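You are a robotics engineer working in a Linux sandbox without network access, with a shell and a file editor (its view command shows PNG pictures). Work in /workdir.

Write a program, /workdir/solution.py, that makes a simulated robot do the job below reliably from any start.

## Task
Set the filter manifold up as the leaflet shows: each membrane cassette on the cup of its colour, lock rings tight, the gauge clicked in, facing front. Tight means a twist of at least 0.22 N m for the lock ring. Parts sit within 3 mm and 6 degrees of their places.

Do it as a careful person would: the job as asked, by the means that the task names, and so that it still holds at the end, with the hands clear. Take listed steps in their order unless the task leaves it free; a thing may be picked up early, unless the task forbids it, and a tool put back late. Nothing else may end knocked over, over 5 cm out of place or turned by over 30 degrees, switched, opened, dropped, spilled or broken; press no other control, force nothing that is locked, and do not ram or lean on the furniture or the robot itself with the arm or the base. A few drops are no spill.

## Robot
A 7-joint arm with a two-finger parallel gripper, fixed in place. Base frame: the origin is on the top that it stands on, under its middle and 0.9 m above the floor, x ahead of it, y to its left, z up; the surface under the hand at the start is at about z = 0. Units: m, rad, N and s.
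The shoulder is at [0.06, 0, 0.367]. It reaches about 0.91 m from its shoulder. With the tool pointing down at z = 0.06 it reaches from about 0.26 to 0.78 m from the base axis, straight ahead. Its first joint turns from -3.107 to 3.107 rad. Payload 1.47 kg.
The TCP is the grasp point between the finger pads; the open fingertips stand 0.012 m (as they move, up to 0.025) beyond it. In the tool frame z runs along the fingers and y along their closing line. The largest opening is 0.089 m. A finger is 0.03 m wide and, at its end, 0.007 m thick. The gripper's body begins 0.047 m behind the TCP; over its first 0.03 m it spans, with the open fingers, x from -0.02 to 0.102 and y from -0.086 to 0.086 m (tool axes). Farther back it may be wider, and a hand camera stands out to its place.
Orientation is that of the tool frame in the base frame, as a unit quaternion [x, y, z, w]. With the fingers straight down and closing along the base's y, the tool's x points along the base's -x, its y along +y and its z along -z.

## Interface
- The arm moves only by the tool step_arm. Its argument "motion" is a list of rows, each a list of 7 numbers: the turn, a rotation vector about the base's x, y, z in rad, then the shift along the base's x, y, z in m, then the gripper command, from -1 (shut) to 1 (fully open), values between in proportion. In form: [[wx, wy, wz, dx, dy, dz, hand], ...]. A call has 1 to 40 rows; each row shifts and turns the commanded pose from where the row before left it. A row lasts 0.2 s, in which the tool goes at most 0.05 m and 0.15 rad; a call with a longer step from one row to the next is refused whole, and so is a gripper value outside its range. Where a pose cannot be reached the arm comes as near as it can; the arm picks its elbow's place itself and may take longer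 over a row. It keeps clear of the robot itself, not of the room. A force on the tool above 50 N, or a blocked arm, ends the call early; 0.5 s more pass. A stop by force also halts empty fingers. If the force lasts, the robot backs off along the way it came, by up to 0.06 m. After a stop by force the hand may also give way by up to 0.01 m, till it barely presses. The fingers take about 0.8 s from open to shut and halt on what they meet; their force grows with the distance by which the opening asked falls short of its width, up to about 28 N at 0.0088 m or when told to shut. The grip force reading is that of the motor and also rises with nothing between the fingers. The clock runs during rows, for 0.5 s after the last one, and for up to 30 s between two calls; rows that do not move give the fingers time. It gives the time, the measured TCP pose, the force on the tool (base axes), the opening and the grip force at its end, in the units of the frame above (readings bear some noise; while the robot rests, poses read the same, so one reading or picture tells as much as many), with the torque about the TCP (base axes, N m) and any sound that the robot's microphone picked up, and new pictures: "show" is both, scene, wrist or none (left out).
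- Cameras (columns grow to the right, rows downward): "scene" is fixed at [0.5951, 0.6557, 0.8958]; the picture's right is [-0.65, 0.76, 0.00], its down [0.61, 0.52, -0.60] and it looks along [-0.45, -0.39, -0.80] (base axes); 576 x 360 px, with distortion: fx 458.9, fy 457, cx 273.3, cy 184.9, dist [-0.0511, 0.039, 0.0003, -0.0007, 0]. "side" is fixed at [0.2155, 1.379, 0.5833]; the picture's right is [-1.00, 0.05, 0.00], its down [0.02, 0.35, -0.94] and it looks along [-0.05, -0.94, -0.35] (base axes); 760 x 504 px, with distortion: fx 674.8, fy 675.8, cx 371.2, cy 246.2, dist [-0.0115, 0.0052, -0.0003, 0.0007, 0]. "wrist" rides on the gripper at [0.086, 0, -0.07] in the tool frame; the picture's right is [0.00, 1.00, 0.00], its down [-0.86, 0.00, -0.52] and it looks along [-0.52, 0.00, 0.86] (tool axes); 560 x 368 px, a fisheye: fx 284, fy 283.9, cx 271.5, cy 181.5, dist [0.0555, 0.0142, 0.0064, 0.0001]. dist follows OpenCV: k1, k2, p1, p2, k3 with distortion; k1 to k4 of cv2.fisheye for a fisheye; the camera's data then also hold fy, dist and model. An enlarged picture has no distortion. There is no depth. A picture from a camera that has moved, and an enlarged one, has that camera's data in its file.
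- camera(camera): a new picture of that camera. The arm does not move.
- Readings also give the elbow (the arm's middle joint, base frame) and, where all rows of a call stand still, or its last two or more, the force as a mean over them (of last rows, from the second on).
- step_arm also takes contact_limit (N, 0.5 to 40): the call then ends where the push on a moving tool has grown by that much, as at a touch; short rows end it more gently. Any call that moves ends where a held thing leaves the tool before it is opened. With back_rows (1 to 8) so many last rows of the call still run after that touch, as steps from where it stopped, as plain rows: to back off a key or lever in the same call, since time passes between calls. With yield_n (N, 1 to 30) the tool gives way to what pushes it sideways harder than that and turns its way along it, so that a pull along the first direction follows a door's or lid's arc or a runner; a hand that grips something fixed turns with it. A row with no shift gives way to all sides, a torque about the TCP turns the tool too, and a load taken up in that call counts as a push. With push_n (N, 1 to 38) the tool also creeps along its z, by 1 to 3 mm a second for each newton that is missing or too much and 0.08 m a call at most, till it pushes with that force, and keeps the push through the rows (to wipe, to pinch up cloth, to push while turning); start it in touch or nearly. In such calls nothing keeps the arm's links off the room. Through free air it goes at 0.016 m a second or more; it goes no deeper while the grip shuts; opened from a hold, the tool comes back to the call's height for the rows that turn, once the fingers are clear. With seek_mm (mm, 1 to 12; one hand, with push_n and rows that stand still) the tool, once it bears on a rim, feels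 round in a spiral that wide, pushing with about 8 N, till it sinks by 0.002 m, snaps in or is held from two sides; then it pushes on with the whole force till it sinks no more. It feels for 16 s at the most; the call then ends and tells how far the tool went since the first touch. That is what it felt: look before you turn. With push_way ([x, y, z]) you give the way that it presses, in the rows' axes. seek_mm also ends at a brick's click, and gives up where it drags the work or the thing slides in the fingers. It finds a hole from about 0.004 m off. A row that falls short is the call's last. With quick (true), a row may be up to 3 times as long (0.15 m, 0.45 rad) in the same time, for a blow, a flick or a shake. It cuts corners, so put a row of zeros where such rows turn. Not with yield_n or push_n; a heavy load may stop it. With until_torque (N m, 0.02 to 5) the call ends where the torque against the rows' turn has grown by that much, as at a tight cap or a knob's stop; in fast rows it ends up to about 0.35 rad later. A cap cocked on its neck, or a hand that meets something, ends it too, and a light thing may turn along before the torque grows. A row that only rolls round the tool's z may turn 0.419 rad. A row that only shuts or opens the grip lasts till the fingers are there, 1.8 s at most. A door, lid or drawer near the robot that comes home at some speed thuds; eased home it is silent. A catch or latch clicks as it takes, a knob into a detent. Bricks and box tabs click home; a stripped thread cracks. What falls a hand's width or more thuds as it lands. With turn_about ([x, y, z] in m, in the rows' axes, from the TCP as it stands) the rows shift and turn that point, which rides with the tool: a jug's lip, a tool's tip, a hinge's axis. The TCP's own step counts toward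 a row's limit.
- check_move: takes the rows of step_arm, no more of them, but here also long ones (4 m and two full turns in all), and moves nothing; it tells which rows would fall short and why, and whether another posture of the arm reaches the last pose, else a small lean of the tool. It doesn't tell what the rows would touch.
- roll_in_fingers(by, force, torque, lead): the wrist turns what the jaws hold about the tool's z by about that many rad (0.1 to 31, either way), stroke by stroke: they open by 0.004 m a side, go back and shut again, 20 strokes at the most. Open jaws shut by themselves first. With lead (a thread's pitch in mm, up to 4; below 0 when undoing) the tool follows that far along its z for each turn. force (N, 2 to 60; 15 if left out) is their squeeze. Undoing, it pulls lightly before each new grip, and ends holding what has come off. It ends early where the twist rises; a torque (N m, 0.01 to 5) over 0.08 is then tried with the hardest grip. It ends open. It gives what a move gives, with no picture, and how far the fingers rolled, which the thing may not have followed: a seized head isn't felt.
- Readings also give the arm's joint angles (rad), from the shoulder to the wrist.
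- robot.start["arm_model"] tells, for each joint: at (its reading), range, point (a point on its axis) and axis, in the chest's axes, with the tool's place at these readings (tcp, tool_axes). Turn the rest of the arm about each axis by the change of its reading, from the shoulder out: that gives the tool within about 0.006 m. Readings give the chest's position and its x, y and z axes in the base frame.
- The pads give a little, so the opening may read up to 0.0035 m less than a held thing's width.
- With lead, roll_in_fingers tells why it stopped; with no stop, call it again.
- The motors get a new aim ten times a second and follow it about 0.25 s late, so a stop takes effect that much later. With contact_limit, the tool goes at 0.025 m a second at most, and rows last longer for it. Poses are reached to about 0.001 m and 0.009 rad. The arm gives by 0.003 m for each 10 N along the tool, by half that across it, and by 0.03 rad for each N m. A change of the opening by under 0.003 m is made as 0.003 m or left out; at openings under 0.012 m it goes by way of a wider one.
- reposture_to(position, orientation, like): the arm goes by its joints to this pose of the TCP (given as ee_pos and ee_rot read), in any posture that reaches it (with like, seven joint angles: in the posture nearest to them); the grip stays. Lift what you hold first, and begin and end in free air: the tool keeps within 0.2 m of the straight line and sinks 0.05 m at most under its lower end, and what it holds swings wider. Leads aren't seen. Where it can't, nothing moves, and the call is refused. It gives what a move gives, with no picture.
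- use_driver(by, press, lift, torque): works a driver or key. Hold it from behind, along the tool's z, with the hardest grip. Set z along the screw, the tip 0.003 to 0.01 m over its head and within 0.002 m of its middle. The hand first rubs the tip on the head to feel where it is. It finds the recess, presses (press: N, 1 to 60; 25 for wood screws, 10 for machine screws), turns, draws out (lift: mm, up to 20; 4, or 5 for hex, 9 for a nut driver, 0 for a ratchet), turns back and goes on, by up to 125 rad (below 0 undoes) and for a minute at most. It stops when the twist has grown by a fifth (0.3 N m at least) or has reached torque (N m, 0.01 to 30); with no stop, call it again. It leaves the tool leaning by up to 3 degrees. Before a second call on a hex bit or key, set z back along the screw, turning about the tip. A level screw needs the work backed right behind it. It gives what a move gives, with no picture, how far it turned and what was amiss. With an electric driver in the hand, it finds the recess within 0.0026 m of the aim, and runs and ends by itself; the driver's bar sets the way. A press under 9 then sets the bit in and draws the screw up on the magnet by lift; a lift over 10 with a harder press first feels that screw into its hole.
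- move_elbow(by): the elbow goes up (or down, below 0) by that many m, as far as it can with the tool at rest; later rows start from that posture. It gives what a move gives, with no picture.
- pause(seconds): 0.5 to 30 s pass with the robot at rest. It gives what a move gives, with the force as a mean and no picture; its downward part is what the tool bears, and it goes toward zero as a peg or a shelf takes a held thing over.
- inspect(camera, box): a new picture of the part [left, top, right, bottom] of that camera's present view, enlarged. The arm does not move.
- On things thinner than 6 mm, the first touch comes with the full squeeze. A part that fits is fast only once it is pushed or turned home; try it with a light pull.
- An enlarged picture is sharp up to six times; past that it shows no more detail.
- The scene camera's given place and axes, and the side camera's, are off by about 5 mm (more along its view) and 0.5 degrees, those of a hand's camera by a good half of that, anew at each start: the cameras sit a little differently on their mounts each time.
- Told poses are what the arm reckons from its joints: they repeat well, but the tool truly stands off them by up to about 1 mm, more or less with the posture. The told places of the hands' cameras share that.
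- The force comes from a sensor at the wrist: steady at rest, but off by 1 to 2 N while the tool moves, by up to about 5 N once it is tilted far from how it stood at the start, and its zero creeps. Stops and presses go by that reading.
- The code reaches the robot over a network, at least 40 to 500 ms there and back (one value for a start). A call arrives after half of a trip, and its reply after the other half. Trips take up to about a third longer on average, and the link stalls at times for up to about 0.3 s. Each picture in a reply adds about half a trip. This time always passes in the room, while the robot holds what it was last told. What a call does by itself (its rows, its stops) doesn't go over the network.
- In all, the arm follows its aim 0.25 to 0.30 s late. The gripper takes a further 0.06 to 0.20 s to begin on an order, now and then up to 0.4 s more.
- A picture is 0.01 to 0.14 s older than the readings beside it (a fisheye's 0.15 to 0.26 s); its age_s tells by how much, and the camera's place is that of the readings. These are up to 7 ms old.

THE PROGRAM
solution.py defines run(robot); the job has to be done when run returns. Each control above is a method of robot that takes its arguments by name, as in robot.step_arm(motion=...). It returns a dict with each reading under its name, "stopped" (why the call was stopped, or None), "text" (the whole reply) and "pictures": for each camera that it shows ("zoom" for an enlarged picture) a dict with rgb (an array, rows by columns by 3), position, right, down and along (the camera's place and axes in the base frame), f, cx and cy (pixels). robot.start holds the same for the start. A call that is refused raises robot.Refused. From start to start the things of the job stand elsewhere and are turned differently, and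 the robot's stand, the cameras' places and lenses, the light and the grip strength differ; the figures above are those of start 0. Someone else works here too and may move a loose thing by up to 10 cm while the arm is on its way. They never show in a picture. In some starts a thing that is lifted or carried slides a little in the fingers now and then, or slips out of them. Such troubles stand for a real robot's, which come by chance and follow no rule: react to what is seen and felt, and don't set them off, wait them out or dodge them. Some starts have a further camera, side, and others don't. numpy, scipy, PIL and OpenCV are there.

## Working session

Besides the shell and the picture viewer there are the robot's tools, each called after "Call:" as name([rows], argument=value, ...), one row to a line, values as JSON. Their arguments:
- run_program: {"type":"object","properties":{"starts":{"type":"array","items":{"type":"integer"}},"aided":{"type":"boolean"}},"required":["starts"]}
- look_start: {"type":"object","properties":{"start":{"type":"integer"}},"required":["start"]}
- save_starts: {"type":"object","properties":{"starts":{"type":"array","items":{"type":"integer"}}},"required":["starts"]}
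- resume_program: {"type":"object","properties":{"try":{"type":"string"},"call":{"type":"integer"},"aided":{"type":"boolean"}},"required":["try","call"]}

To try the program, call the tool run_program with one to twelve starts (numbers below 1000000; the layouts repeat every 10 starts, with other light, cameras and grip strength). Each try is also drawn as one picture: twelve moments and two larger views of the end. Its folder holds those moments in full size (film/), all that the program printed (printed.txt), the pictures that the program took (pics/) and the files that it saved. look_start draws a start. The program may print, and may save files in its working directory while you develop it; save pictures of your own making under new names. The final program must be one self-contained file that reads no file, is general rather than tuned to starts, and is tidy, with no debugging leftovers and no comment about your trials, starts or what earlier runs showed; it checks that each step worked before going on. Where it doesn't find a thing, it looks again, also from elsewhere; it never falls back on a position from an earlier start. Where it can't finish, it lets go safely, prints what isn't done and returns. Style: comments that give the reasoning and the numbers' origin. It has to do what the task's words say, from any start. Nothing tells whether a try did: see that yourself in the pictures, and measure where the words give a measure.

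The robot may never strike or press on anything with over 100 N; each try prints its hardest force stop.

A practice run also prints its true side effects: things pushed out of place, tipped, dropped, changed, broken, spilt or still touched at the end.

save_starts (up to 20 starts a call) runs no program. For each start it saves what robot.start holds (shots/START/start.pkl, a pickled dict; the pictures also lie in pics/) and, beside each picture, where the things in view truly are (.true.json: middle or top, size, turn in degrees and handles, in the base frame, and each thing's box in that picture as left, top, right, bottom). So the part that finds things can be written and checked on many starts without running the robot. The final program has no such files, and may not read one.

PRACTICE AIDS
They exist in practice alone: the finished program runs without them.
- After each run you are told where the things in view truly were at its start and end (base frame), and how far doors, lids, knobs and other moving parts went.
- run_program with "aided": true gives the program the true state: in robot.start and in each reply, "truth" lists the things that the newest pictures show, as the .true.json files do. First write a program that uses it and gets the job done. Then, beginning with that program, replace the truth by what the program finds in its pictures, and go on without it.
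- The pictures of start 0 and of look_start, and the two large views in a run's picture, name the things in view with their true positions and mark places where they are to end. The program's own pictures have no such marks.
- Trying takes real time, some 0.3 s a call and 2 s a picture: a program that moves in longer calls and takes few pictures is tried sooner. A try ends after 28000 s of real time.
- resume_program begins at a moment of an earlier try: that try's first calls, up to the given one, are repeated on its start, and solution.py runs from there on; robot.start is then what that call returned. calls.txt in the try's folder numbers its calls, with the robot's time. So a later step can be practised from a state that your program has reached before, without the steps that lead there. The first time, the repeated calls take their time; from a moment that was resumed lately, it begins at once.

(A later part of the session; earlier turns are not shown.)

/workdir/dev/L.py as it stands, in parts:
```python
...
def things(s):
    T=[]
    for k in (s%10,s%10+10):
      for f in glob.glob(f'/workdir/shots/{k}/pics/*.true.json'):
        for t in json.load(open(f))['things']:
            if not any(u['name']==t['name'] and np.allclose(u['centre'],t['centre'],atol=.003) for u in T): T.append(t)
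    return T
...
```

```bash
cd /workdir && cat src/a_head.py src/b_kin.py src/c_body.py src/d_arm.py
```

```text
"""Set up the three-cup filter manifold in the leaflet's order.

The wrist camera surveys the bench; then supports, cassettes, funnels, lock rings and the gauge are
fitted one by one.  Each part is measured just before it is gripped, again in the fingers, and once
more on its seat.  Lengths are in metres and angles in radians unless a name or comment says mm.
"""
import heapq
from dataclasses import dataclass, field

import cv2
import numpy as np
from scipy.ndimage import maximum_filter
from scipy.optimize import least_squares
from scipy.spatial.transform import Rotation

MM = 0.001
UP = np.array([0.0, 0.0, 1.0])


class Failed(Exception):
    """A step did not work; the text says which and why."""


def unit(v):
    return v / np.maximum(np.linalg.norm(v, axis=-1, keepdims=True), 1e-12)


def wrap(angle):
    return (angle + np.pi) % (2 * np.pi) - np.pi


def turn(axis, angle):
    """Rotation matrices about coordinate axis 0, 1 or 2, for one angle or an array of them."""
    angle = np.asarray(angle, float)
    i, j = (axis + 1) % 3, (axis + 2) % 3
    m = np.zeros(angle.shape + (3, 3))
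    m[..., axis, axis] = 1
    m[..., i, i] = m[..., j, j] = np.cos(angle)
    m[..., j, i] = np.sin(angle)
    m[..., i, j] = -np.sin(angle)
    return m


def rotation(vector):
    return Rotation.from_rotvec(vector).as_matrix()


def rotation_vector(matrix):
    return Rotation.from_matrix(matrix).as_rotvec()


def pose(axes=None, place=None):
    """4 x 4 transforms from axes (as columns) and places; either may be a stack."""
    axes = np.eye(3) if axes is None else np.asarray(axes, float)
    place = np.zeros(3) if place is None else np.asarray(place, float)
    m = np.zeros(np.broadcast_shapes(axes.shape[:-2], place.shape[:-1]) + (4, 4))
    m[..., :3, :3], m[..., :3, 3], m[..., 3, 3] = axes, place, 1
    return m


def shifted(frame, by):
    moved = frame.copy()
    moved[..., :3, 3] += by
    return moved


def carry(frame, points):
    """Points (n x 3) given in a frame, or in each of a stack of frames, in the frame's parent."""
    return np.asarray(points) @ np.swapaxes(frame[..., :3, :3], -1, -2) + frame[..., None, :3, 3]


def angle_between(a, b):
    return np.arccos(np.clip(np.sum(unit(a) * unit(b), axis=-1), -1, 1))


# ---------------------------------------------------------------------------------------------
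# Kinematics.  The lengths and ranges are those of robot.start["arm_model"].  The joints turn
# about z and y in turn; each entry of LINKS leads from one joint to the next.
# ---------------------------------------------------------------------------------------------
LINKS = np.array([[0.06, 0, 0.367], [0, 0, 0], [0, 0, 0.293], [0.0525, 0, 0],
                  [-0.0775, 0, 0.3425], [0, 0, 0], [-0.076, 0, 0.097]])
SHOULDER = LINKS[0]
FLANGE_TO_TCP = pose(turn(2, np.pi), [0, 0, 0.1498])
JOINT_LOW = np.array([-3.05, -2.02, -3.05, -0.05, -3.05, -1.65, -3.05])
JOINT_HIGH = np.array([3.05, 2.05, 3.05, 3.15, 3.05, 3.1, 3.05])


def link_frames(joints):
    """The frames of the seven links and, last, of the tool, for joint angles (... x 7)."""
    frames, frame = [], np.eye(4)
    for i in range(7):
        frame = frame @ pose(turn(2 - i % 2, joints[..., i]), LINKS[i])
        frames.append(frame)
    return frames + [frame @ FLANGE_TO_TCP]


def solve_joints(tool, last_joint):
    """Closed-form inverse kinematics with the last joint as the free parameter.

    The last joint fixes the wrist's centre, its distance from the shoulder fixes the elbow's bend,
    and the forearm has to be square to the sixth axis.  That leaves two swivels of the elbow times
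    two ways of the shoulder: the result is ... x 4 x 7, with NaN where there is no solution.
    """
    link6 = tool[..., :3, :3] @ turn(2, -np.pi - np.asarray(last_joint))
    reach = tool[..., :3, 3] - link6 @ (LINKS[6] + FLANGE_TO_TCP[:3, 3]) - SHOULDER
    upper, fore = LINKS[2] + LINKS[3], LINKS[4]
    lengths = np.linalg.norm([upper, fore], axis=1)
    found = []
    with np.errstate(invalid="ignore", divide="ignore"):
        bend = np.arccos((np.sum(reach ** 2, -1) - np.sum(lengths ** 2)) / (2 * lengths.prod()))
        q4 = bend + np.arctan2(upper[0], upper[2]) - np.arctan2(fore[0], fore[2])
        chord = upper + turn(1, q4) @ fore
        lead = (q4 - np.arctan2(chord[..., 0], chord[..., 2]))[..., None]
        line, sixth = unit(reach), link6[..., 1]
        along = np.sum(line * sixth, -1, keepdims=True)
        across = unit(sixth - along * line)
        share = -along / np.tan(lead) / np.sqrt(1 - along ** 2)
        for swivel in (1, -1):
            side = share * across + swivel * np.sqrt(1 - share ** 2) * np.cross(line, across)
            forearm, hinge = line * np.cos(lead) + side * np.sin(lead), np.cross(line, side)
            link4 = np.stack([np.cross(hinge, forearm), hinge, forearm], -1)
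            s, w = link4 @ turn(1, -q4), np.swapaxes(link4, -1, -2) @ link6
            q5, q6 = np.arctan2(-w[..., 0, 1], w[..., 1, 1]), np.arctan2(-w[..., 2, 0], w[..., 2, 2])
            for way in (1, -1):
                q1 = np.arctan2(way * s[..., 1, 2], way * s[..., 0, 2])
                q2 = way * np.arccos(np.clip(s[..., 2, 2], -1, 1))
                q3 = np.arctan2(way * s[..., 2, 1], -way * s[..., 2, 0])
                found.append(np.stack(np.broadcast_arrays(q1, q2, q3, q4, q5, q6, wrap(last_joint)), -1))
    return np.stack(found, -2)


def joint_room(joints):
    """How far the nearest joint is from the end of its range (negative beyond it)."""
    return np.nan_to_num(np.minimum(joints - JOINT_LOW, JOINT_HIGH - joints).min(-1), nan=-1.0)


def follow(joints, tool):
    """Postures that reach `tool` from nearby ones with the least joint motion; NaN where none does."""
    for _ in range(7):
        frames = np.stack(link_frames(joints), -3)
        hand = frames[..., 7, :3, :]
        axes = np.stack([frames[..., i, :3, 2 - i % 2] for i in range(7)], -2)
        rates = np.concatenate([np.cross(axes, hand[..., None, :, 3] - frames[..., :7, :3, 3]), 0.3 * axes], -1)
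        twist = np.cross(hand[..., :3], tool[..., :3, :3], axis=-2).sum(-1) / 2
        miss = np.concatenate([tool[..., :3, 3] - hand[..., 3], 0.3 * twist], -1)
        step = rates @ np.linalg.solve(np.swapaxes(rates, -1, -2) @ rates + 2e-5 * np.eye(6), miss[..., None])
        joints = joints + np.clip(step[..., 0], -0.3, 0.3)
    return np.where(np.linalg.norm(miss, axis=-1, keepdims=True) < 0.3 * MM, joints, np.nan)


# ---------------------------------------------------------------------------------------------
# Room to move.  The robot is a set of balls (x, y, z, radius), everything else boxes and drums.
# The sizes are from the robot's description and from measuring it in the fixed cameras' pictures.
# ---------------------------------------------------------------------------------------------
FULL_OPENING = 0.0888
PAD_HALF_WIDTH, PAD_LENGTH, PAD_THICKNESS = 15 * MM, 38 * MM, 7 * MM
ARM_BALLS = [np.array(link) * MM for link in (
    [(0, 0, -80, 46), (0, 0, 0, 50), (0, -45, 0, 48)],
    [(0, -80, 0, 44), (0, -75, 55, 44), (0, -45, 100, 44), (0, -10, 140, 44), (0, 0, 195, 44)],
    [(15, 0, -45, 44), (52, 10, 0, 44), (52, -40, 0, 44)],
    [(0, -75, 0, 42), (-40, -70, 40, 40), (-77, -50, 80, 40), (-77, 0, 100, 40), (-77, 0, 165, 39)],
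    [(0, 0, -120, 39), (0, 25, -70, 38), (0, 45, 0, 38)],
    [(0, 0, 0, 40), (-76, 0, -5, 41), (-76, 0, 50, 40)])]


@dataclass(eq=False)
class Solid:
    """A box with these half sizes, or a drum (radius, half height), to be kept `margin` clear."""
    frame: np.ndarray
    half: tuple
    margin: float = 2 * MM

    def distance(self, points):
        p = np.abs((points - self.frame[:3, 3]) @ self.frame[:3, :3])
        x, y, z = p[..., 0], p[..., 1], p[..., 2]
        over = [a - b for a, b in zip((np.hypot(x, y), z) if len(self.half) == 2 else (x, y, z), self.half)]
        outside = np.sqrt(sum(np.maximum(o, 0) ** 2 for o in over))
        return outside + np.minimum(np.maximum.reduce(over), 0) - self.margin


def box(frame, low, high, margin=2 * MM):
    low, high = np.array(low, float), np.array(high, float)
    return Solid(frame @ pose(place=(low + high) / 2), tuple((high - low) / 2), margin)


def drum(frame, radius, low, high, margin=2 * MM):
    return Solid(frame @ pose(place=[0, 0, (low + high) / 2]), (radius, (high - low) / 2), margin)


# The robot's own controller stays about 1 cm from its stand: plate, foot, flange, column and mast.
STAND = [box(pose(), (-0.14, -0.125, 0.064), (0.135, 0.215, 0.10), 9 * MM),
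         drum(pose(), 0.11, 0, 0.064, 9 * MM),
         drum(pose(place=[0.06, 0, 0]), 0.063, 0.10, 0.112, 9 * MM),
         drum(pose(place=[0.06, 0, 0]), 0.047, 0.10, 0.30, 9 * MM),
         drum(pose(place=[-0.11, 0.175, 0]), 0.03, 0.10, 0.55, 15 * MM),
         drum(pose(place=[-0.11, 0.175, 0]), 0.08, 0.55, 0.85, 15 * MM)]
BENCH = box(pose(), (-3, -3, -1), (3, 3, 0), 1 * MM)


def fingertip(opening):
    """How far the fingertips stand beyond the TCP: they swing on 55 mm links, from 12 to 25 mm."""
    return np.sqrt(0.055 ** 2 - (opening / 2 - 0.009) ** 2) - 0.030


def hand_balls(opening):
    """The gripper and its camera in the tool frame.  Corners that matter are balls of radius 0."""
    y, z = opening / 2 / MM, fingertip(opening) / MM
    finger = [(x, y + 3.5, z - back, 3.5) for x in (-11.5, -4, 4, 11.5) for back in (3.5, 14, 24, 34.5)]
    finger += [(x, y + out, z, 0) for x in (-15, 15) for out in (0, 7)]
    finger += [(0, y + 7, z - back, 7) for back in (16, 28, 40)]
    finger += [(0, y + 10 + 9 * k, z - 44 - 10 * k, 9) for k in range(4)]
    finger += [(0, y / 2 + 36, z / 2 - 84, 10)]
    body = [(x, y, -57, 10) for x in (-12, 0, 12) for y in range(-42, 43, 14)]
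    body += [(0, y, -78, 26) for y in (-27, 0, 27)] + [(0, y, -105, 33) for y in (-19, 19)]
    body += [(0, 0, -135, 41), (0, 0, -170, 40), (-40, 0, -92, 15), (-40, 0, -110, 15)]
    body += [(-55, y, z, 0) for y in (-18, 18) for z in (-80, -122)]
    camera = [(x, y, z, 0) for x, z in ((75, -76), (97, -63), (110, -85), (88, -98)) for y in (-13, 13)]
    camera += [(92.5, 0, -81, 14), (50, 0, -130, 7), (65, 0, -115, 7), (78, 0, -102, 7)]
    return np.r_[finger, np.array(finger) * [1, -1, 1, 1], body, camera] * MM


def gap(centres, radii, solids, far=0.06):
    """The least distance of each set of balls (... x n x 3) from the solids, counted up to `far`."""
    least = np.full(centres.shape[:-2], far)
    middle = centres.mean(-2)
    spread = np.linalg.norm(centres - middle[..., None, :], axis=-1).max(-1) + radii.max()
    for solid in solids:
        near = solid.distance(middle) - spread < least
        if near.any():
            least[near] = np.minimum(least[near], (solid.distance(centres[near]) - radii).min(-1))
    return least


def hand_gap(tools, balls, solids):
    return gap(carry(tools, balls[:, :3]), balls[:, 3], solids)


def arm_gap(joints, balls, solids):
    """The least distance of the arm from the solids and from itself; `balls` ride on the tool."""
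    frames = link_frames(joints)
    large = balls[(balls[:, 3] >= 9 * MM) & (balls[:, 2] > -0.15) & (balls[:, 3] != 10 * MM)]
    links = [(carry(frame, b[:, :3]), b[:, 3]) for frame, b in zip(frames[:6] + frames[7:], ARM_BALLS + [large])]

    def joined(*numbers):
        return (np.concatenate([links[i][0] for i in numbers], -2), np.concatenate([links[i][1] for i in numbers]))

    least = gap(*joined(2, 3, 4, 5), solids)
    for (a, ra), (b, rb) in ((joined(0, 1), joined(4, 5, 6)), (joined(3, 4), joined(6))):
        apart = np.linalg.norm(a[..., :, None, :] - b[..., None, :, :], axis=-1) - ra[:, None] - rb
        least = np.minimum(least, apart.min((-1, -2)) - 6 * MM)
    return least


def crowding(distance, roomy):
    """A cost that is 0 from `roomy` on, 1 at a touch and infinite beyond it."""
    return np.where(distance < 0, np.inf, (1 - np.minimum(distance / roomy, 1)) ** 2)


def postures(tools, balls, solids, now, keep=3):
    """The best postures for a short straight move through `tools`, as (cost, joints at each).

    The wrist is tried all round the tool's axis.  Near the stand only a wrist that is turned
    sideways or inward reaches; elsewhere the plain posture with the elbow up is the cheapest.
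    """
    outward = (tools[-1, :3, 3] - SHOULDER) @ tools[-1, :3, :3]
    q = solve_joints(tools[-1], np.radians(np.arange(0, 360, 8)) - np.arctan2(outward[1], outward[0])).reshape(-1, 7)
    q = q[joint_room(q) > 0.03]
    frames = link_frames(q)
    swivel = angle_between(frames[3][:, :3, 1], np.cross(UP, frames[4][:, :3, 3] - SHOULDER))
    cost = swivel + 0.15 * np.abs(q[:, 2]) + 0.15 * np.abs(q[:, 4]) + 0.08 * np.abs(q - now).max(-1)
    order = np.argsort(cost + crowding(joint_room(q), 0.25))[:30]
    if not len(order):
        return []
    path = [q[order]]
    for tool in tools[-2::-1]:
        path.insert(0, follow(np.nan_to_num(path[0]), tool))
    path = np.array(path)
    cost = cost[order] + crowding(joint_room(path).min(0) - 0.02, 0.25)
    path = np.nan_to_num(path)
    cost += np.abs(np.diff(path, axis=0)).max((0, 2), initial=0)
    cost += 2 * crowding(arm_gap(path, balls, solids).min(0), 0.03)
    return [(cost[i], path[:, i]) for i in np.argsort(cost)[:keep] if np.isfinite(cost[i])]


def route(start, goal, balls, solids, floor):
    """Waypoints between two postures, joined by straight moves in joint space; None if there are none.

    It is the shortest way through a small graph: both ends, the same raised, and plain postures
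    over the bench.  Away from its ends the hand keeps 25 mm from everything and above `floor`.
    """
    nodes = [start, goal]
    ends = link_frames(np.array(nodes))[-1]
    for joints, tool in zip((start, goal), ends):
        for rise in (0.04, 0.08, 0.14, 0.22):
            joints = follow(joints, shifted(tool, rise * UP))
            if joint_room(joints) < 0.02:
                break
            nodes.append(joints)
    bearings = np.arctan2(ends[:, 1, 3], ends[:, 0, 3] - SHOULDER[0])
    for bearing, joints in zip(bearings, (start, goal)):
        nodes += [np.array([bearing, -0.3, 0, bend, 0, np.pi + 0.3 - bend, joints[6]]) for bend in (2.2, 2.5)]
        nodes.append(np.array([bearing, -0.45, 0, 2.3, *joints[4:]]))
        nodes.append(np.array([joints[0], joints[1] / 2, joints[2], 2.2, *joints[4:]]))

    def room(joints):
        tools = link_frames(joints)[-1]
        lowest = (carry(tools, balls[:, :3])[..., 2] - balls[:, 3]).min(-1)
        return np.minimum(hand_gap(tools, balls, solids), arm_gap(joints, balls, solids)), lowest, tools[:, :3, 3]

    end_room, end_low, _ = room(np.array([start, goal]))

    def clear(a, b):
        free, lowest, places = room(np.linspace(a, b, int(np.abs(b - a).max() / 0.035) + 2))
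        away = np.linalg.norm(places[:, None] - ends[:, :3, 3], axis=-1)
        aside = np.linalg.norm(places[:, None, :2] - ends[:, :2, 3], axis=-1)
        needed = np.minimum(0.025, (np.minimum(end_room, 0.01) - 3 * MM + 0.1 * away).min(1))
        return np.all(free >= needed) and np.all(lowest >= np.minimum(floor, (end_low - 0.01 + aside).min(1)))

    queue, done = [(0.0, 0.0, [0])], set()
    while queue:
        _, length, path = heapq.heappop(queue)
        here = path[-1]
        if here in done or (len(path) > 1 and not clear(nodes[path[-2]], nodes[here])):
            continue
        if here == 1:
            return [nodes[i] for i in path[1:]]
        done.add(here)
        for i in set(range(len(nodes))) - done:
            so_far = length + np.abs(nodes[i] - nodes[here]).max() + 0.3
            heapq.heappush(queue, (so_far + np.abs(goal - nodes[i]).max(), so_far, path + [i]))
    return None


# ---------------------------------------------------------------------------------------------
# The arm.
# ---------------------------------------------------------------------------------------------
class Arm:
    """Moves in absolute poses.  The robot's rows are relative, so the commanded pose is tracked."""

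    def __init__(self, robot):
        self.robot = robot
        self.state = robot.start
        self.aim = self.tool
        self.opening = FULL_OPENING
        self.sounds = []

    @property
    def tool(self):
        return pose(Rotation.from_quat(self.state["ee_rot"]).as_matrix(), self.state["ee_pos"])

    @property
    def joints(self):
        return np.array(self.state["joint angles"])

    @property
    def width(self):
        return self.state["grip_width"]

    @property
    def force(self):
        return np.array(self.state.get("mean force", self.state["wrist_force"]))

    def note(self, reply):
        self.state = reply
        if reply.get("heard"):
            self.sounds.append(str(reply["heard"]))
        if reply["stopped"]:
            self.aim = self.tool
        return not reply["stopped"]

    def rows(self, start, end, step, step_angle=0.14):
        shift, spin = end[:3, 3] - start[:3, 3], rotation_vector(end[:3, :3] @ start[:3, :3].T)
        count = int(max(1, np.ceil(np.linalg.norm(shift) / step), np.ceil(np.linalg.norm(spin) / step_angle)))
        return [np.r_[spin / count, shift / count, 2 * self.opening / FULL_OPENING - 1].tolist()] * count

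    def run(self, rows, end, **limits):
        """Send rows that end at the pose `end`; False if the robot stopped on the way."""
        self.aim = end
        return all(self.note(self.robot.step_arm(motion=rows[i:i + 40], **limits)) for i in range(0, len(rows), 40))

    def move(self, target, step=0.02, rest=0, **limits):
        rows = self.rows(self.aim, target, step) + self.rows(target, target, step) * rest
        return self.run(rows, target, **limits)

    def shift(self, by, **options):
        return self.move(shifted(self.aim, by), **options)

    def settle(self, target):
        """Poses are reached only to about 1 mm: add what is missing, till 0.3 mm and 0.25 degrees."""
        for _ in range(4):
            miss = target[:3, 3] - self.tool[:3, 3]
            twist = target[:3, :3] @ self.tool[:3, :3].T
            if np.linalg.norm(miss) < 0.3 * MM and np.linalg.norm(rotation_vector(twist)) < 0.0045:
                break
            if not self.move(pose(twist @ self.aim[:3, :3], self.aim[:3, 3] + miss), rest=1, contact_limit=10):
                return False
        return True

    def grip(self, opening):
        self.opening = float(np.clip(opening, 0, FULL_OPENING))
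        self.move(self.aim)

    def reaches(self, target):
        """Whether the controller can go straight to `target` from the present posture."""
        row = self.rows(self.aim, target, np.inf, np.inf)
        return "fall short" not in self.robot.check_move(motion=row)["text"]

    def repose(self, joints):
        tool = link_frames(joints)[-1]
        try:
            reply = self.robot.reposture_to(position=tool[:3, 3].tolist(), like=joints.tolist(),
                                            orientation=Rotation.from_matrix(tool[:3, :3]).as_quat().tolist())
        except self.robot.Refused:
            return False
        self.aim = tool
        return self.note(reply)

    def travel(self, goal, balls, solids, floor):
        """Go to a posture round the solids; False if there is no way or the robot stopped.

        The controller does not see the room, so it is only given legs that are short enough
        to leave it no choice of its own.
        """
        waypoints = route(self.joints, goal, balls, solids, floor)
        for waypoint in waypoints or []:
            start = self.joints
            legs = int(np.ceil((np.abs(waypoint - start) / [1.2, 0.8, 1.2, 0.8, 1.6, 1.2, 6.2]).max() + 1e-6))
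            if not all(self.repose(q) for q in np.linspace(start, waypoint, legs + 1)[1:]):
                return False
        return waypoints is not None
```

```bash
cd /workdir && cat src/e_see.py src/f_parts.py src/g_eye.py; cat dev/exp.sh dev/env.py dev/L.py
```

```text
# ---------------------------------------------------------------------------------------------
# Seeing.  Every part is made of turned shapes, so its outline in a picture is a few circles and
# wall lines.  Poses are found by how well the picture's edges run along that outline, which
# depends little on light or colour cast.
# ---------------------------------------------------------------------------------------------
class Lathe:
    """A turned shape, in mm: its section (r, z), the circles that show as edges, and its walls."""
    CELL = 0.25 * MM

    def __init__(self, section, rims, walls=(), frame=None):
        self.rims, self.walls = np.array(rims) * MM, np.array(walls).reshape(-1, 3) * MM
        self.frame = pose() if frame is None else frame
        self.opaque = np.zeros((400, 128), np.uint8)
        if section:
            cells = np.round(np.array(section) * MM / self.CELL).astype(np.int32) + [0, 8]
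            cv2.fillPoly(self.opaque, [cells], 1)
            self.opaque = cv2.erode(self.opaque, np.ones((3, 3), np.uint8))

    def outline(self, eye, spacing):
        """Points on the outline as seen from `eye`, and its direction at each, in the shape's frame."""
        points, along = [], []
        for radius, z in self.rims:
            a = np.linspace(0, 2 * np.pi, max(10, int(2 * np.pi * radius / spacing)), endpoint=False) + z / MM
            points.append(np.c_[radius * np.cos(a), radius * np.sin(a), np.full(len(a), z)])
            along.append(np.c_[-np.sin(a), np.cos(a), 0 * a])
        for radius, low, high in self.walls:
            if np.hypot(*eye[:2]) > radius:
                z = np.linspace(low, high, int((high - low) / spacing) + 3)[1:-1]
                for side in (-1, 1):
                    a = np.arctan2(eye[1], eye[0]) + side * np.arccos(radius / np.hypot(*eye[:2]))
                    points.append(np.c_[0 * z + radius * np.cos(a), 0 * z + radius * np.sin(a), z])
                    along.append(np.tile(UP, (len(z), 1)))
        return np.concatenate(points), np.concatenate(along)

    def hides(self, points, eye):
        """Whether the shape stands between points and the eye, both in the shape's frame."""
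        way = unit(eye - points)
        nearest = np.maximum(np.sum(([0, 0, 0.04] - points) * way, -1) - 0.05, 0)
        steps = points[:, None] + way[:, None] * (nearest[:, None] + np.arange(0.7, 100, 1.4) * MM)[..., None]
        column = np.minimum(np.hypot(steps[..., 0], steps[..., 1]) / self.CELL + 0.5, 127).astype(int)
        row = np.clip(steps[..., 2] / self.CELL + 8.5, 0, 399).astype(int)
        return self.opaque[row, column].any(1)


def blocks(solid, points, eye):
    """Whether a solid, taken as a box, stands between points and the eye."""
    half = np.array(solid.half if len(solid.half) == 3 else (solid.half[0], *solid.half))
    into = np.linalg.inv(solid.frame)
    start, end = carry(into, points), carry(into, [eye])
    way = end - start + 1e-12
    first, second = (-half - start) / way, (half - start) / way
    return np.maximum(np.minimum(first, second).max(1), 0) < np.minimum(np.maximum(first, second).min(1), 1)


def finger_boxes(tool, opening):
    """What the fingers hide from the wrist camera: pads, ribs and links, with 1 mm to spare."""
    y, z = opening / 2 / MM, fingertip(opening) / MM
    sizes = [((-16, y - 0.5, z - 40), (16, y + 8, z + 1)), ((-9, y + 5, z - 50), (9, y + 16, z - 7)),
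             ((-18, y - 4, z - 90), (18, y + 50, z - 38))]
    return [box(tool @ pose(turn(2, side)), np.array(low) * MM, np.array(high) * MM)
            for side in (0, np.pi) for low, high in sizes]


def sample(image, pixels):
    flat = pixels.reshape(-1, pixels.shape[-2], 2).astype(np.float32)
    return cv2.remap(image, flat, None, cv2.INTER_LINEAR).reshape(*pixels.shape[:-1], -1)


CAMERA_ON_TOOL = pose(turn(1, -0.5440) @ turn(2, np.pi / 2), [0.086, 0, -0.07])  # as the robot tells it


class View:
    """A picture of the wrist camera.  `mount` is how the camera truly sits, against its told place."""

    def __init__(self, picture, opening, mount):
        self.rgb, self.mount = picture["rgb"], mount
        axes = np.column_stack([picture["right"], picture["down"], picture["along"]])
        self.told = pose(Rotation.from_matrix(axes).as_matrix(), picture["position"])
        self.tool = self.told @ np.linalg.inv(CAMERA_ON_TOOL)
        self.focal = np.array([picture["f"], picture.get("fy", picture["f"])])
        self.centre = np.array([picture["cx"], picture["cy"]])
        self.fisheye = picture["dist"] if picture.get("model") == "fisheye" else None
        self.size = np.array(self.rgb.shape[1::-1])
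        self.screens = finger_boxes(self.tool, opening) + [STAND[0], STAND[3]]
        self.fields = {}

    @property
    def frame(self):
        return self.told @ self.mount

    @property
    def eye(self):
        return self.frame[:3, 3]

    def pixels(self, local):
        """Pixels of points that are given in the camera's axes."""
        x, y, z = local[..., 0], local[..., 1], local[..., 2]
        if self.fisheye is None:
            scale = 1 / np.maximum(z, 1e-4)
        else:
            aside = np.maximum(np.hypot(x, y), 1e-9)
            angle = np.minimum(np.arctan2(aside, z), 1.4)
            scale = angle * np.polyval([*self.fisheye[::-1], 1], angle ** 2) / aside
        return np.stack([x * scale, y * scale], -1) * self.focal + self.centre

    def project(self, points):
        frame = self.frame
        return self.pixels((points - frame[:3, 3]) @ frame[:3, :3])

    def shows(self, points, border=3):
        pixels = self.project(points)
        seen = np.all((pixels > border) & (pixels < self.size - border), -1)
        for solid in self.screens:
            seen &= ~blocks(solid, points, self.eye)
        return seen

    def pixel_size(self, point):
        return np.linalg.norm(point - self.eye) / self.focal[0]

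    def edges(self, blur):
        """The colour structure tensor as (strength, strength cos 2a, strength sin 2a) and its noise.

        Logarithms make the strength a contrast, the same in shade as in light.  Smoothing the
        tensor merges the two flanks of a thin line into one ridge along its middle.
        """
        if blur not in self.fields:
            image = cv2.GaussianBlur(np.log(self.rgb.astype(np.float32) + 25), (0, 0), 0.7 * blur)
            gx, gy = (cv2.Sobel(image, cv2.CV_32F, *order, scale=blur / 8) for order in ((1, 0), (0, 1)))
            xx, yy, xy = (gx * gx).sum(2), (gy * gy).sum(2), (gx * gy).sum(2)
            tensor = cv2.GaussianBlur(np.dstack([xx + yy, xx - yy, 2 * xy]), (0, 0), 0.8 * blur)
            self.fields[blur] = tensor, max(6 * float(np.percentile(tensor[..., 0], 30)), 0.012 ** 2)
        return self.fields[blur]

    def grain(self, blur):
        """Edge directions alone: each clear edge counts as 1, whatever its contrast."""
        if ("grain", blur) not in self.fields:
            tensor, noise = self.edges(blur)
            self.fields["grain", blur] = tensor[..., 1:] / (tensor[..., :1] + noise)
        return self.fields["grain", blur]

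    def outline(self, shape, frame, spacing, others=()):
        """The visible outline of a shape: points, their pixels' normals, and the visible share."""
        eye, found = self.eye, []
        for lathe in shape:
            at = frame @ lathe.frame
            points, along = lathe.outline(carry(np.linalg.inv(at), [eye])[0], spacing)
            found.append(np.c_[carry(at, points), along @ at[:3, :3].T])
        found = np.concatenate(found)
        counts = []
        for group in ([(shape, frame)], others):
            for lathes, at in group:
                for lathe in lathes:
                    into = np.linalg.inv(at @ lathe.frame)
                    found = found[~lathe.hides(carry(into, found[:, :3]), carry(into, [eye])[0])]
            counts.append(len(found))
        points, along = np.hsplit(found[self.shows(found[:, :3])], 2)
        run = unit(self.project(points + 0.1 * MM * along) - self.project(points))
        return points, run[:, ::-1] * [1, -1], len(points) / max(counts[0], 1)


def match(views, shape, frame, offsets, step, others=()):
    """How well edges run along the outline for each offset of the pose: about 0 by chance, 1 at best.

    `step` is the offsets' spacing; edges are blurred to it, so that none is stepped over.
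    """
    total, weight = np.zeros(len(offsets)), 0.0
    for view in views:
        if np.any(np.abs(view.project(frame[:3, 3]) - view.size / 2) > view.size / 2 + 40):
            continue
        points, normals, share = view.outline(shape, frame, 3 * MM + step, others)
        if share < 0.25:
            continue
        size = view.pixel_size(frame[:3, 3])
        blur = float(2 ** (np.round(2 * np.log2(max(0.6 * step / size, 0.7))) / 2))
        seen = view.frame
        local = ((points - seen[:3, 3]) @ seen[:3, :3])[None] + (offsets @ seen[:3, :3])[:, None]
        wanted = np.c_[normals[:, 0] ** 2 - normals[:, 1] ** 2, 2 * normals[:, 0] * normals[:, 1]]
        grain = sample(view.grain(blur), view.pixels(local.astype(np.float32)))
        total += share / size * np.einsum("opk,pk->o", grain, wanted) / len(points)
        weight += share / size
    return total / max(weight, 1e-9)


def grid(reach, step, axes=np.eye(3)[:2]):
    ticks = np.arange(-round(reach / step), round(reach / step) + 1) * step
    return np.stack(np.meshgrid(*[ticks] * len(axes), indexing="ij"), -1).reshape(-1, len(axes)) @ axes


def nudged(frame, change):
    """A pose shifted by change[:3] and turned about its own origin by the rotation vector change[3:]."""
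    return pose(rotation(change[3:]) @ frame[:3, :3], frame[:3, 3] + change[:3])


def edge_marks(view, shape, frame, reach, others=()):
    """For each outline point the best edge within `reach` across it: (point in the shape's frame,
    normal, edge pixel, weight).  Nearer edges are preferred, as chamfers put rims side by side."""
    points, normals, _ = view.outline(shape, frame, 1.2 * MM, others)
    if not len(points):
        return points, normals, normals, np.zeros(0)
    size = view.pixel_size(frame[:3, 3])
    tensor, noise = view.edges(1.4 if size < 0.5 * MM else 0.7)
    span = np.ceil(max(reach / size, 1.5))
    across = np.arange(-span - 0.5, span + 0.6, 0.5)
    pixels = view.project(points)
    t = sample(tensor, pixels[:, None] + normals[:, None] * across[:, None])
    nx, ny = normals.T[:, :, None]
    aligned = np.maximum(t[..., 1] * (nx ** 2 - ny ** 2) + t[..., 2] * 2 * nx * ny, 0)
    left, middle, right = np.sqrt(aligned[:, :-2]), np.sqrt(aligned[:, 1:-1]), np.sqrt(aligned[:, 2:])
    peak = (middle >= left) & (middle > right) & (aligned[:, 1:-1] > 0.6 * t[:, 1:-1, 0])
    rows, best = np.arange(len(points)), np.argmax(peak * middle * np.exp(-(across[1:-1] / span) ** 2 * 1.5), 1)
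    left, middle, right, peak = (a[rows, best] for a in (left, middle, right, peak))
    found = across[1:-1][best] + peak * 0.25 * (right - left) / np.maximum(2 * middle - left - right, 1e-9)
    weight = peak * middle ** 2 / (middle ** 2 + noise)
    return carry(np.linalg.inv(frame), points), normals, pixels + normals * found[:, None], weight


def edge_misses(view, frame, marks):
    """Weighted distances of marked edges from the outline at this pose, in mm on the part."""
    points, normals, pixels, weight = marks
    miss = np.sum((view.project(carry(frame, points)) - pixels) * normals, 1)
    return miss * weight * view.pixel_size(frame[:3, 3]) / MM


def refine(views, shape, frame, spread, others=()):
    """Fit a pose to the edges.  `spread` (6 x n) spans its freedom, each column as long as is likely.

    Returns the pose and the share of its visible outline that has an edge on it.
    """
    change = np.zeros(spread.shape[1])
    for reach in (1.2 * MM, 0.7 * MM, 0.5 * MM):
        marks = [edge_marks(view, shape, nudged(frame, spread @ change), reach, others) for view in views]

        def misses(x):
            at = nudged(frame, spread @ x)
            return np.concatenate([edge_misses(v, at, m) for v, m in zip(views, marks)] + [0.2 * x])

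        change = least_squares(misses, change, loss="cauchy", f_scale=reach / MM / 4, max_nfev=12).x
    weights = np.concatenate([m[3] for m in marks])
    on_edge = weights * (np.abs(misses(change)[:len(weights)]) < 0.3 * weights)
    return nudged(frame, spread @ change), on_edge.sum() / max(len(weights), 30)


# ---------------------------------------------------------------------------------------------
# The parts, measured in enlarged pictures.  Each has its origin under its foot and z up its axis.
# ---------------------------------------------------------------------------------------------
SUPPORT_SHAPE = [Lathe([(0, 0), (5, 0), (5, 14), (16, 14), (16, 34), (14, 34), (12.8, 32.8), (12.8, 30), (0, 30)],
                       [(16, 34), (14, 34), (12.8, 32.8), (12.8, 30), (16, 14), (5, 0)], [(16, 14, 34), (5, 0, 14)])]
CASSETTE_SHAPE = [Lathe([(0, 0), (12.5, 0), (12.5, 10.3), (11.8, 11), (0, 11)],
                        [(9.1, 11), (12.5, 10.3), (12.5, 0)], [(12.5, 0, 10)])]
FUNNEL_SHAPE = [Lathe(None, [(14.4, z) for z in range(28, 74, 9)] + [(18.5, 0), (18.5, 8)], [(14.4, 10, 75)])]
RING_SHAPE = [Lathe([(22, 0), (26, 0), (26, 30), (25, 31), (15.2, 31), (15.2, 25), (22, 25)],
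                    [(26, 30), (15.2, 30.7), (26, 0), (22, 0)], [(26, 0, 30)])]
GAUGE_SHAPE = [Lathe([(0, 0), (4, 0), (4, 12), (8, 12), (8, 24), (0, 24)], [(4, 0), (8, 12)], [(4, 0, 12), (8, 12, 23)]),
               Lathe([(0, 0), (20, 0), (20, 20), (0, 20)], [(20, 0.7), (20, 19.3), (17.5, 20)], [(20, 0, 20)],
                     pose(turn(0, np.pi / 2), [0, 10 * MM, 43 * MM]))]
CUP_SHAPE = [Lathe([(0, 47), (21, 47), (21, 75), (18, 75), (16.5, 73.3), (16.5, 62.7), (7, 62.7), (5.6, 61), (5.6, 50), (0, 50)],
                   [(21, 74), (18, 75), (16.5, 73.3), (7, 62.7), (5.6, 61), (21.2, 61), (21.2, 48)], [(21.2, 48, 74)])]
PORT_SHAPE = [Lathe([(4.2, 38), (9, 38), (9, 54), (5.7, 54), (4.2, 52.5)], [(9, 53.5), (5.7, 54), (4.2, 52.5)], [(9, 42, 53)])]


class Eye:
    """The wrist camera."""

    def __init__(self, arm):
        self.arm = arm
        self.mount = pose()
        self.lens = arm.robot.camera(camera="wrist")["pictures"]["wrist"]

    def wide(self):
        return View(self.arm.robot.camera(camera="wrist")["pictures"]["wrist"], self.arm.width, self.mount)

    def view_from(self, tool, opening):
        """The camera as it would stand with the tool there, for working out what it would see."""
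        right, down, along, position = (tool @ CAMERA_ON_TOOL)[:3].T
        return View(dict(self.lens, right=right, down=down, along=along, position=position), opening, self.mount)

    def close(self, point, radius):
        """An enlarged picture of a ball of this radius round a point."""
        view = self.view_from(self.arm.tool, self.arm.width)
        half = np.clip(1.1 * radius / view.pixel_size(point), 31, 170)  # 31 px: the sixfold limit of detail
        middle = np.clip(view.project(point), half, view.size - half)
        reply = self.arm.robot.inspect(camera="wrist", box=np.r_[middle - half, middle + half].tolist())
        return View(reply["pictures"]["zoom"], self.arm.width, self.mount)
#!/bin/bash
# usage: exp.sh "a b c d" < experiment
cd /workdir; : > solution.py; for p in $1; do cat src/${p}_*.py >> solution.py; done
cat >> solution.py <<'X'

import pickle, time
np.set_printoptions(precision=4,suppress=True,linewidth=200)
X
cat >> solution.py
import pickle,glob,json,sys,time
sys.path.insert(0,'/workdir/dev'); from mont import mont; import L
exec(''.join(open(f).read() for f in sorted(glob.glob('/workdir/src/[a-y]_*.py'))))
np.set_printoptions(precision=4,suppress=True,linewidth=200)
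def zview(f,mount):
    c=pickle.load(open(f,'rb')); return View(c,c['w'],mount)
def overlay(v,items,k=1,spacing=1.5*MM,others=()):
    im=cv2.resize(v.rgb[...,::-1].copy(),None,fx=k,fy=k,interpolation=cv2.INTER_CUBIC)
    for shape,frame in items:
        P,n,s=v.outline(shape,frame,spacing,others)
        for u in v.project(P): cv2.circle(im,tuple(int(round(a*8)) for a in (u+.5)*k-.5),8,(0,255,0),-1,cv2.LINE_AA,3)
    return im

def survey(n,mount=None): return [View(p,p['width'],pose() if mount is None else mount) for p in pickle.load(open(L.SURV[n],'rb'))]
import json,glob,pickle,numpy as np
def things(s):
    T=[]
    for k in (s%10,s%10+10):
      for f in glob.glob(f'/workdir/shots/{k}/pics/*.true.json'):
        for t in json.load(open(f))['things']:
            if not any(u['name']==t['name'] and np.allclose(u['centre'],t['centre'],atol=.003) for u in T): T.append(t)
    return T
SURV={n:f'/workdir/runs/02{0 if n<3 else 1}_start{n if n<3 else n+10}/survey.pkl' for n in range(10)}
```

```bash
cd /workdir && ls runs runs/023_start3 runs/023_start3/film && sed -n 80,100p runs/023_start3/calls.txt | cut -c1-220; cat runs/023_start3/printed.txt | cut -c1-200 | head -60; tail -70 solution.py; python3 -c "
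import sys; sys.path.insert(0,'dev'); import L
for t in L.things(3): print(t)
"
```

```text
runs:
002_start7
003_start7
004_start2
005_start0
006_start0
007_start3
008_start3
009_start3
010_start3
011_start3
012_start3
013_start3
014_start3
015_start3
016_start3
017_start3
018_start3
019_start11
020_start0
020_start1
020_start2
021_start13
021_start14
021_start15
021_start16
021_start17
021_start18
021_start19
022_start3
023_start3

runs/023_start3:
cal.pkl
calls.txt
film
film.png
pics
printed.txt
solution.py

runs/023_start3/film:
00_0s.png
01_18s.png
02_31s.png
03_52s.png
04_71s.png
05_82s.png
06_104s.png
07_117s.png
08_139s.png
09_165s.png
10_185s.png
11_211s.png
80 123.7 s pause
81 125.0 s reposture_to
82 127.0 s reposture_to
83 129.0 s reposture_to
84 131.1 s reposture_to
85 131.3 s inspect
86 132.6 s pause
87 134.8 s reposture_to
88 136.7 s reposture_to
89 138.6 s reposture_to
90 139.7 s reposture_to
91 141.2 s reposture_to
92 142.5 s reposture_to
93 143.7 s reposture_to
94 144.9 s reposture_to
95 146.1 s reposture_to
96 149.2 s reposture_to
97 151.6 s reposture_to
98 151.8 s inspect
99 153.1 s pause
100 156.4 s reposture_to
none cupY 0 -0.4
cupY 0.11 before [-0.2 -0.1 -0. ] after [-0.2 -0.1  0.2] cam [ 0.7 -0.4 -0.5] rot [ 0.  -1.1 -1.9] [ 0.8 -0.2 -1.1]
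cupY 0.11 before [ 0.   0.1 -0.2] after [0.2 0.1 0.2] cam [ 1.  -0.7 -0.2] rot [ 1.2 -3.7  0.6] [-0.3 -1.6  0.1]
cupY 0.11 before [-0.1  0.1 -0.2] after [-0.2  0.1 -0.1] cam [ 0.9 -0.6 -0.4] rot [ 0.7  0.9 -0.9] [-0.4  2.5 -1.5]
cupY 0.11 before [ 0.1 -0.2 -1. ] after [0.1 0.1 0.1] cam [ 0.7 -0.1 -0.3] rot [1.5 2.  2.6] [3.7 3.6 4.3]
cupY 0.11 before [0.  0.1 0.4] after [-0.3  0.1  0.2] cam [ 0.8 -0.7 -0.3] rot [0.3 0.7 0.6] [0.3 1.  0.5]
none port 0 -0.4
none port 1.5 -0.3
none port 0 0.45
none ring 0 -0.4
none ring 1.5 -0.3
ring 0.13 before [ 0.5  0.2 -0.4] after [ 0.3  0.1 -0.2] cam [ 0.7 -0.6 -0.6] rot [-2.3  1.2 -0.6] [-1.   3.6  1. ]
ring 0.16 before [ 0.2 -0.4 -0.2] after [-0.1 -0.3 -0.1] cam [ 0.8 -0.9 -0.3] rot [ 3.7 -1.5  3.2] [ 4.4 -1.2  3. ]
none fun 0 -0.4
none fun 1.5 -0.3
before [-0.2 -0.1 -0.4] after [-0.2 -0.2 -0.4] cam [ 0.5 -0.3 -0.8]
before [-0.6 -0.1 -0.4] after [-0.6 -0.2 -0.4] cam [ 0.1 -0.3 -0.8]
before [-0.1 -0.5 -0.6] after [-0.2 -0.4 -0.6] cam [ 0.8 -0.6 -0.8]
before [-0.6 -0.4 -0.6] after [-0.6 -0.4 -0.6] cam [ 0.3 -0.6 -0.8]
before [-1.  -0.4 -0.6] after [-1.  -0.4 -0.6] cam [ 0.  -0.6 -0.8]
before [-0.1  0.3 -0.6] after [-0.1  0.3 -0.6] cam [ 0.9 -0.2 -0.8]
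    on_edge = weights * (np.abs(misses(change)[:len(weights)]) < 0.3 * weights)
    return nudged(frame, spread @ change), on_edge.sum() / max(len(weights), 30)


# ---------------------------------------------------------------------------------------------
# The parts, measured in enlarged pictures.  Each has its origin under its foot and z up its axis.
# ---------------------------------------------------------------------------------------------
SUPPORT_SHAPE = [Lathe([(0, 0), (5, 0), (5, 14), (16, 14), (16, 34), (14, 34), (12.8, 32.8), (12.8, 30), (0, 30)],
                       [(16, 34), (14, 34), (12.8, 32.8), (12.8, 30), (16, 14), (5, 0)], [(16, 14, 34), (5, 0, 14)])]
CASSETTE_SHAPE = [Lathe([(0, 0), (12.5, 0), (12.5, 10.3), (11.8, 11), (0, 11)],
                        [(9.1, 11), (12.5, 10.3), (12.5, 0)], [(12.5, 0, 10)])]
FUNNEL_SHAPE = [Lathe(None, [(14.4, z) for z in range(28, 74, 9)] + [(18.5, 0), (18.5, 8)], [(14.4, 10, 75)])]
RING_SHAPE = [Lathe([(22, 0), (26, 0), (26, 30), (25, 31), (15.2, 31), (15.2, 25), (22, 25)],
                    [(26, 30), (15.2, 30.7), (26, 0), (22, 0)], [(26, 0, 30)])]
GAUGE_SHAPE = [Lathe([(0, 0), (4, 0), (4, 12), (8, 12), (8, 24), (0, 24)], [(4, 0), (8, 12)], [(4, 0, 12), (8, 12, 23)]),
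               Lathe([(0, 0), (20, 0), (20, 20), (0, 20)], [(20, 0.7), (20, 19.3), (17.5, 20)], [(20, 0, 20)],
                     pose(turn(0, np.pi / 2), [0, 10 * MM, 43 * MM]))]
CUP_SHAPE = [Lathe([(0, 47), (21, 47), (21, 75), (18, 75), (16.5, 73.3), (16.5, 62.7), (7, 62.7), (5.6, 61), (5.6, 50), (0, 50)],
                   [(21, 74), (18, 75), (16.5, 73.3), (7, 62.7), (5.6, 61), (21.2, 61), (21.2, 48)], [(21.2, 48, 74)])]
PORT_SHAPE = [Lathe([(4.2, 38), (9, 38), (9, 54), (5.7, 54), (4.2, 52.5)], [(9, 53.5), (5.7, 54), (4.2, 52.5)], [(9, 42, 53)])]


class Eye:
    """The wrist camera."""

    def __init__(self, arm):
        self.arm = arm
        self.mount = pose()
        self.lens = arm.robot.camera(camera="wrist")["pictures"]["wrist"]

    def wide(self):
        return View(self.arm.robot.camera(camera="wrist")["pictures"]["wrist"], self.arm.width, self.mount)

    def view_from(self, tool, opening):
        """The camera as it would stand with the tool there, for working out what it would see."""
        right, down, along, position = (tool @ CAMERA_ON_TOOL)[:3].T
        return View(dict(self.lens, right=right, down=down, along=along, position=position), opening, self.mount)

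    def close(self, point, radius):
        """An enlarged picture of a ball of this radius round a point."""
        view = self.view_from(self.arm.tool, self.arm.width)
        half = np.clip(1.1 * radius / view.pixel_size(point), 31, 170)  # 31 px: the sixfold limit of detail
        middle = np.clip(view.project(point), half, view.size - half)
        reply = self.arm.robot.inspect(camera="wrist", box=np.r_[middle - half, middle + half].tolist())
        return View(reply["pictures"]["zoom"], self.arm.width, self.mount)

import pickle, time
np.set_printoptions(precision=4,suppress=True,linewidth=200)
def run(robot):
    arm=Arm(robot); eye=Eye(arm); out=[]
    arm.shift([0,0,max(0,.33-arm.tool[2,3])],step=.04)
    B=hand_balls(FULL_OPENING); S=STAND+[box(pose(),(-3,-3,-1),(3,3,.08)),box(pose(),(.47,-.2,0),(.7,.3,.27))]
    T=dict(cupY=((.311,.081,.062),.035),port=((.323,-.061,.05),.025),ring=((.267,-.332,.016),.045),gauge=((.124,-.356,.04),.045),sup=((.141,-.299,.03),.035),fun=((.267,.452,.038),.05),cas=((.148,.362,.006),.025))
    for n,(P,rad) in T.items():
        P=np.array(P); az=np.arctan2(P[1],P[0]-.06)
        for spin,tilt,off in ((0,-.4,0),(1.5,-.3,.04),(-1.5,0.3,-.04),(0,.45,0),(1.5,.3,0),(-1.5,-.4,0))[:6 if n in('cupY','fun','gauge') else 4]:
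            R=turn(2,az+np.pi+spin)@turn(1,np.pi+tilt)
            for d in (.11,.13,.16,.2):
                t=pose(R,P+R@([.086,off,-.07]*np.array([-1,1,-1])-(d+.06)*np.array([-.5175,0,.8557])))
                O=postures(t[None],B,S,arm.joints)
                if hand_gap(t[None],B,S)[0]>.01 and O and arm.travel(O[0][1][0],B,S,.12): break
            else: print('none',n,spin,tilt); continue
            before=arm.tool; v=eye.close(P,rad); arm.note(robot.pause(seconds=.5))
            f=lambda a:(a[:3,3]-t[:3,3])*1000
            if n in('cupY','ring'): print(n,d,'before',f(before).round(1),'after',f(arm.tool).round(1),'cam',f(v.tool).round(1),'rot',(rotation_vector(arm.tool[:3,:3]@t[:3,:3].T)*1000).round(1),(rotation_vector(v.tool[:3,:3]@t[:3,:3].T)*1000).round(1))
            out.append(dict(name=n,P=P,pic=dict(rgb=v.rgb,right=v.told[:3,0],down=v.told[:3,1],along=v.told[:3,2],position=v.told[:3,3],f=v.focal[0],cx=v.centre[0],cy=v.centre[1]),w=arm.width,tool=arm.tool))
    for k in range(6):
        arm.shift([.0004,0,0],rest=1); b=arm.tool; v=eye.wide(); arm.note(robot.pause(seconds=.5)); t=arm.aim
        print('before',f(b).round(1),'after',f(arm.tool).round(1),'cam',f(v.tool).round(1))
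    pickle.dump(out,open('cal.pkl','wb'))
{'name': 'filter manifold', 'centre': [0.309, 0.091, 0.038], 'size': [0.33, 0.096, 0.075], 'yaw': -85.0, 'tilt': 0, 'foot_top_z': [0.0, 0.075], 'box': [302, -78, 565, 71]}
{'name': 'filter support', 'centre': [0.175, -0.184, 0.023], 'size': [0.032, 0.032, 0.034], 'yaw': -106.0, 'tilt': 0, 'foot_top_z': [0.006, 0.04], 'box': [173, -171, 220, -127]}
{'name': 'blue membrane cassette', 'centre': [0.148, 0.362, 0.006], 'size': [0.025, 0.025, 0.011], 'yaw': -110.0, 'tilt': 0, 'foot_top_z': [0.0, 0.011]}
{'name': 'filter funnel', 'centre': [0.273, 0.3, 0.038], 'size': [0.037, 0.037, 0.075], 'yaw': -94.0, 'tilt': 0, 'foot_top_z': [0.0, 0.075], 'box': [539, -33, 612, 37]}
{'name': 'filter support', 'centre': [0.158, -0.241, 0.023], 'size': [0.032, 0.032, 0.034], 'yaw': -106.0, 'tilt': 0, 'foot_top_z': [0.006, 0.04], 'box': [113, -167, 166, -130]}
{'name': 'yellow membrane cassette', 'centre': [0.051, 0.405, 0.006], 'size': [0.025, 0.025, 0.011], 'yaw': -100.0, 'tilt': 0, 'foot_top_z': [0.0, 0.011]}
{'name': 'filter funnel', 'centre': [0.373, 0.315, 0.038], 'size': [0.037, 0.037, 0.075], 'yaw': -105.0, 'tilt': 0, 'foot_top_z': [0.0, 0.075], 'box': [538, 54, 599, 96]}
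{'name': 'filter support', 'centre': [0.141, -0.299, 0.023], 'size': [0.032, 0.032, 0.034], 'yaw': -106.0, 'tilt': 0, 'foot_top_z': [0.006, 0.04], 'box': [76, -155, 111, -134]}
{'name': 'red membrane cassette', 'centre': [0.171, 0.256, 0.006], 'size': [0.025, 0.025, 0.011], 'yaw': -65.0, 'tilt': 0, 'foot_top_z': [0.0, 0.011], 'box': [534, -100, 572, -59]}
{'name': 'filter funnel', 'centre': [0.267, 0.452, 0.038], 'size': [0.037, 0.037, 0.075], 'yaw': -69.0, 'tilt': 0, 'foot_top_z': [0.0, 0.075]}
{'name': 'lock ring', 'centre': [0.333, -0.139, 0.016], 'size': [0.052, 0.052, 0.031], 'yaw': -94.0, 'tilt': 0, 'foot_top_z': [0.0, 0.031], 'box': [218, -30, 269, 22]}
{'name': 'lock ring', 'centre': [0.294, -0.222, 0.016], 'size': [0.052, 0.052, 0.031], 'yaw': -102.0, 'tilt': 0, 'foot_top_z': [0.0, 0.031], 'box': [136, -63, 200, -3]}
{'name': 'lock ring', 'centre': [0.267, -0.332, 0.016], 'size': [0.052, 0.052, 0.031], 'yaw': -61.0, 'tilt': 0, 'foot_top_z': [0.0, 0.031], 'box': [44, -75, 116, -5]}
{'name': 'vacuum gauge', 'centre': [0.124, -0.356, 0.04], 'size': [0.04, 0.02, 0.063], 'yaw': -106.0, 'tilt': 0, 'foot_top_z': [0.008, 0.071]}
{'name': 'filter manifold leaflet', 'centre': [0.541, 0.046, 0.133], 'size': [0.42, 0.193, 0.265], 'yaw': -76.0, 'tilt': 0, 'foot_top_z': [0.0, 0.265], 'box': [219, 55, 624, 387]}
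{'name': 'stem holder', 'centre': [0.149, -0.27, 0.01], 'size': [0.24, 0.052, 0.02], 'yaw': -106.0, 'tilt': 0, 'foot_top_z': [0.0, 0.02], 'box': [-1, -175, 240, -55]}
```

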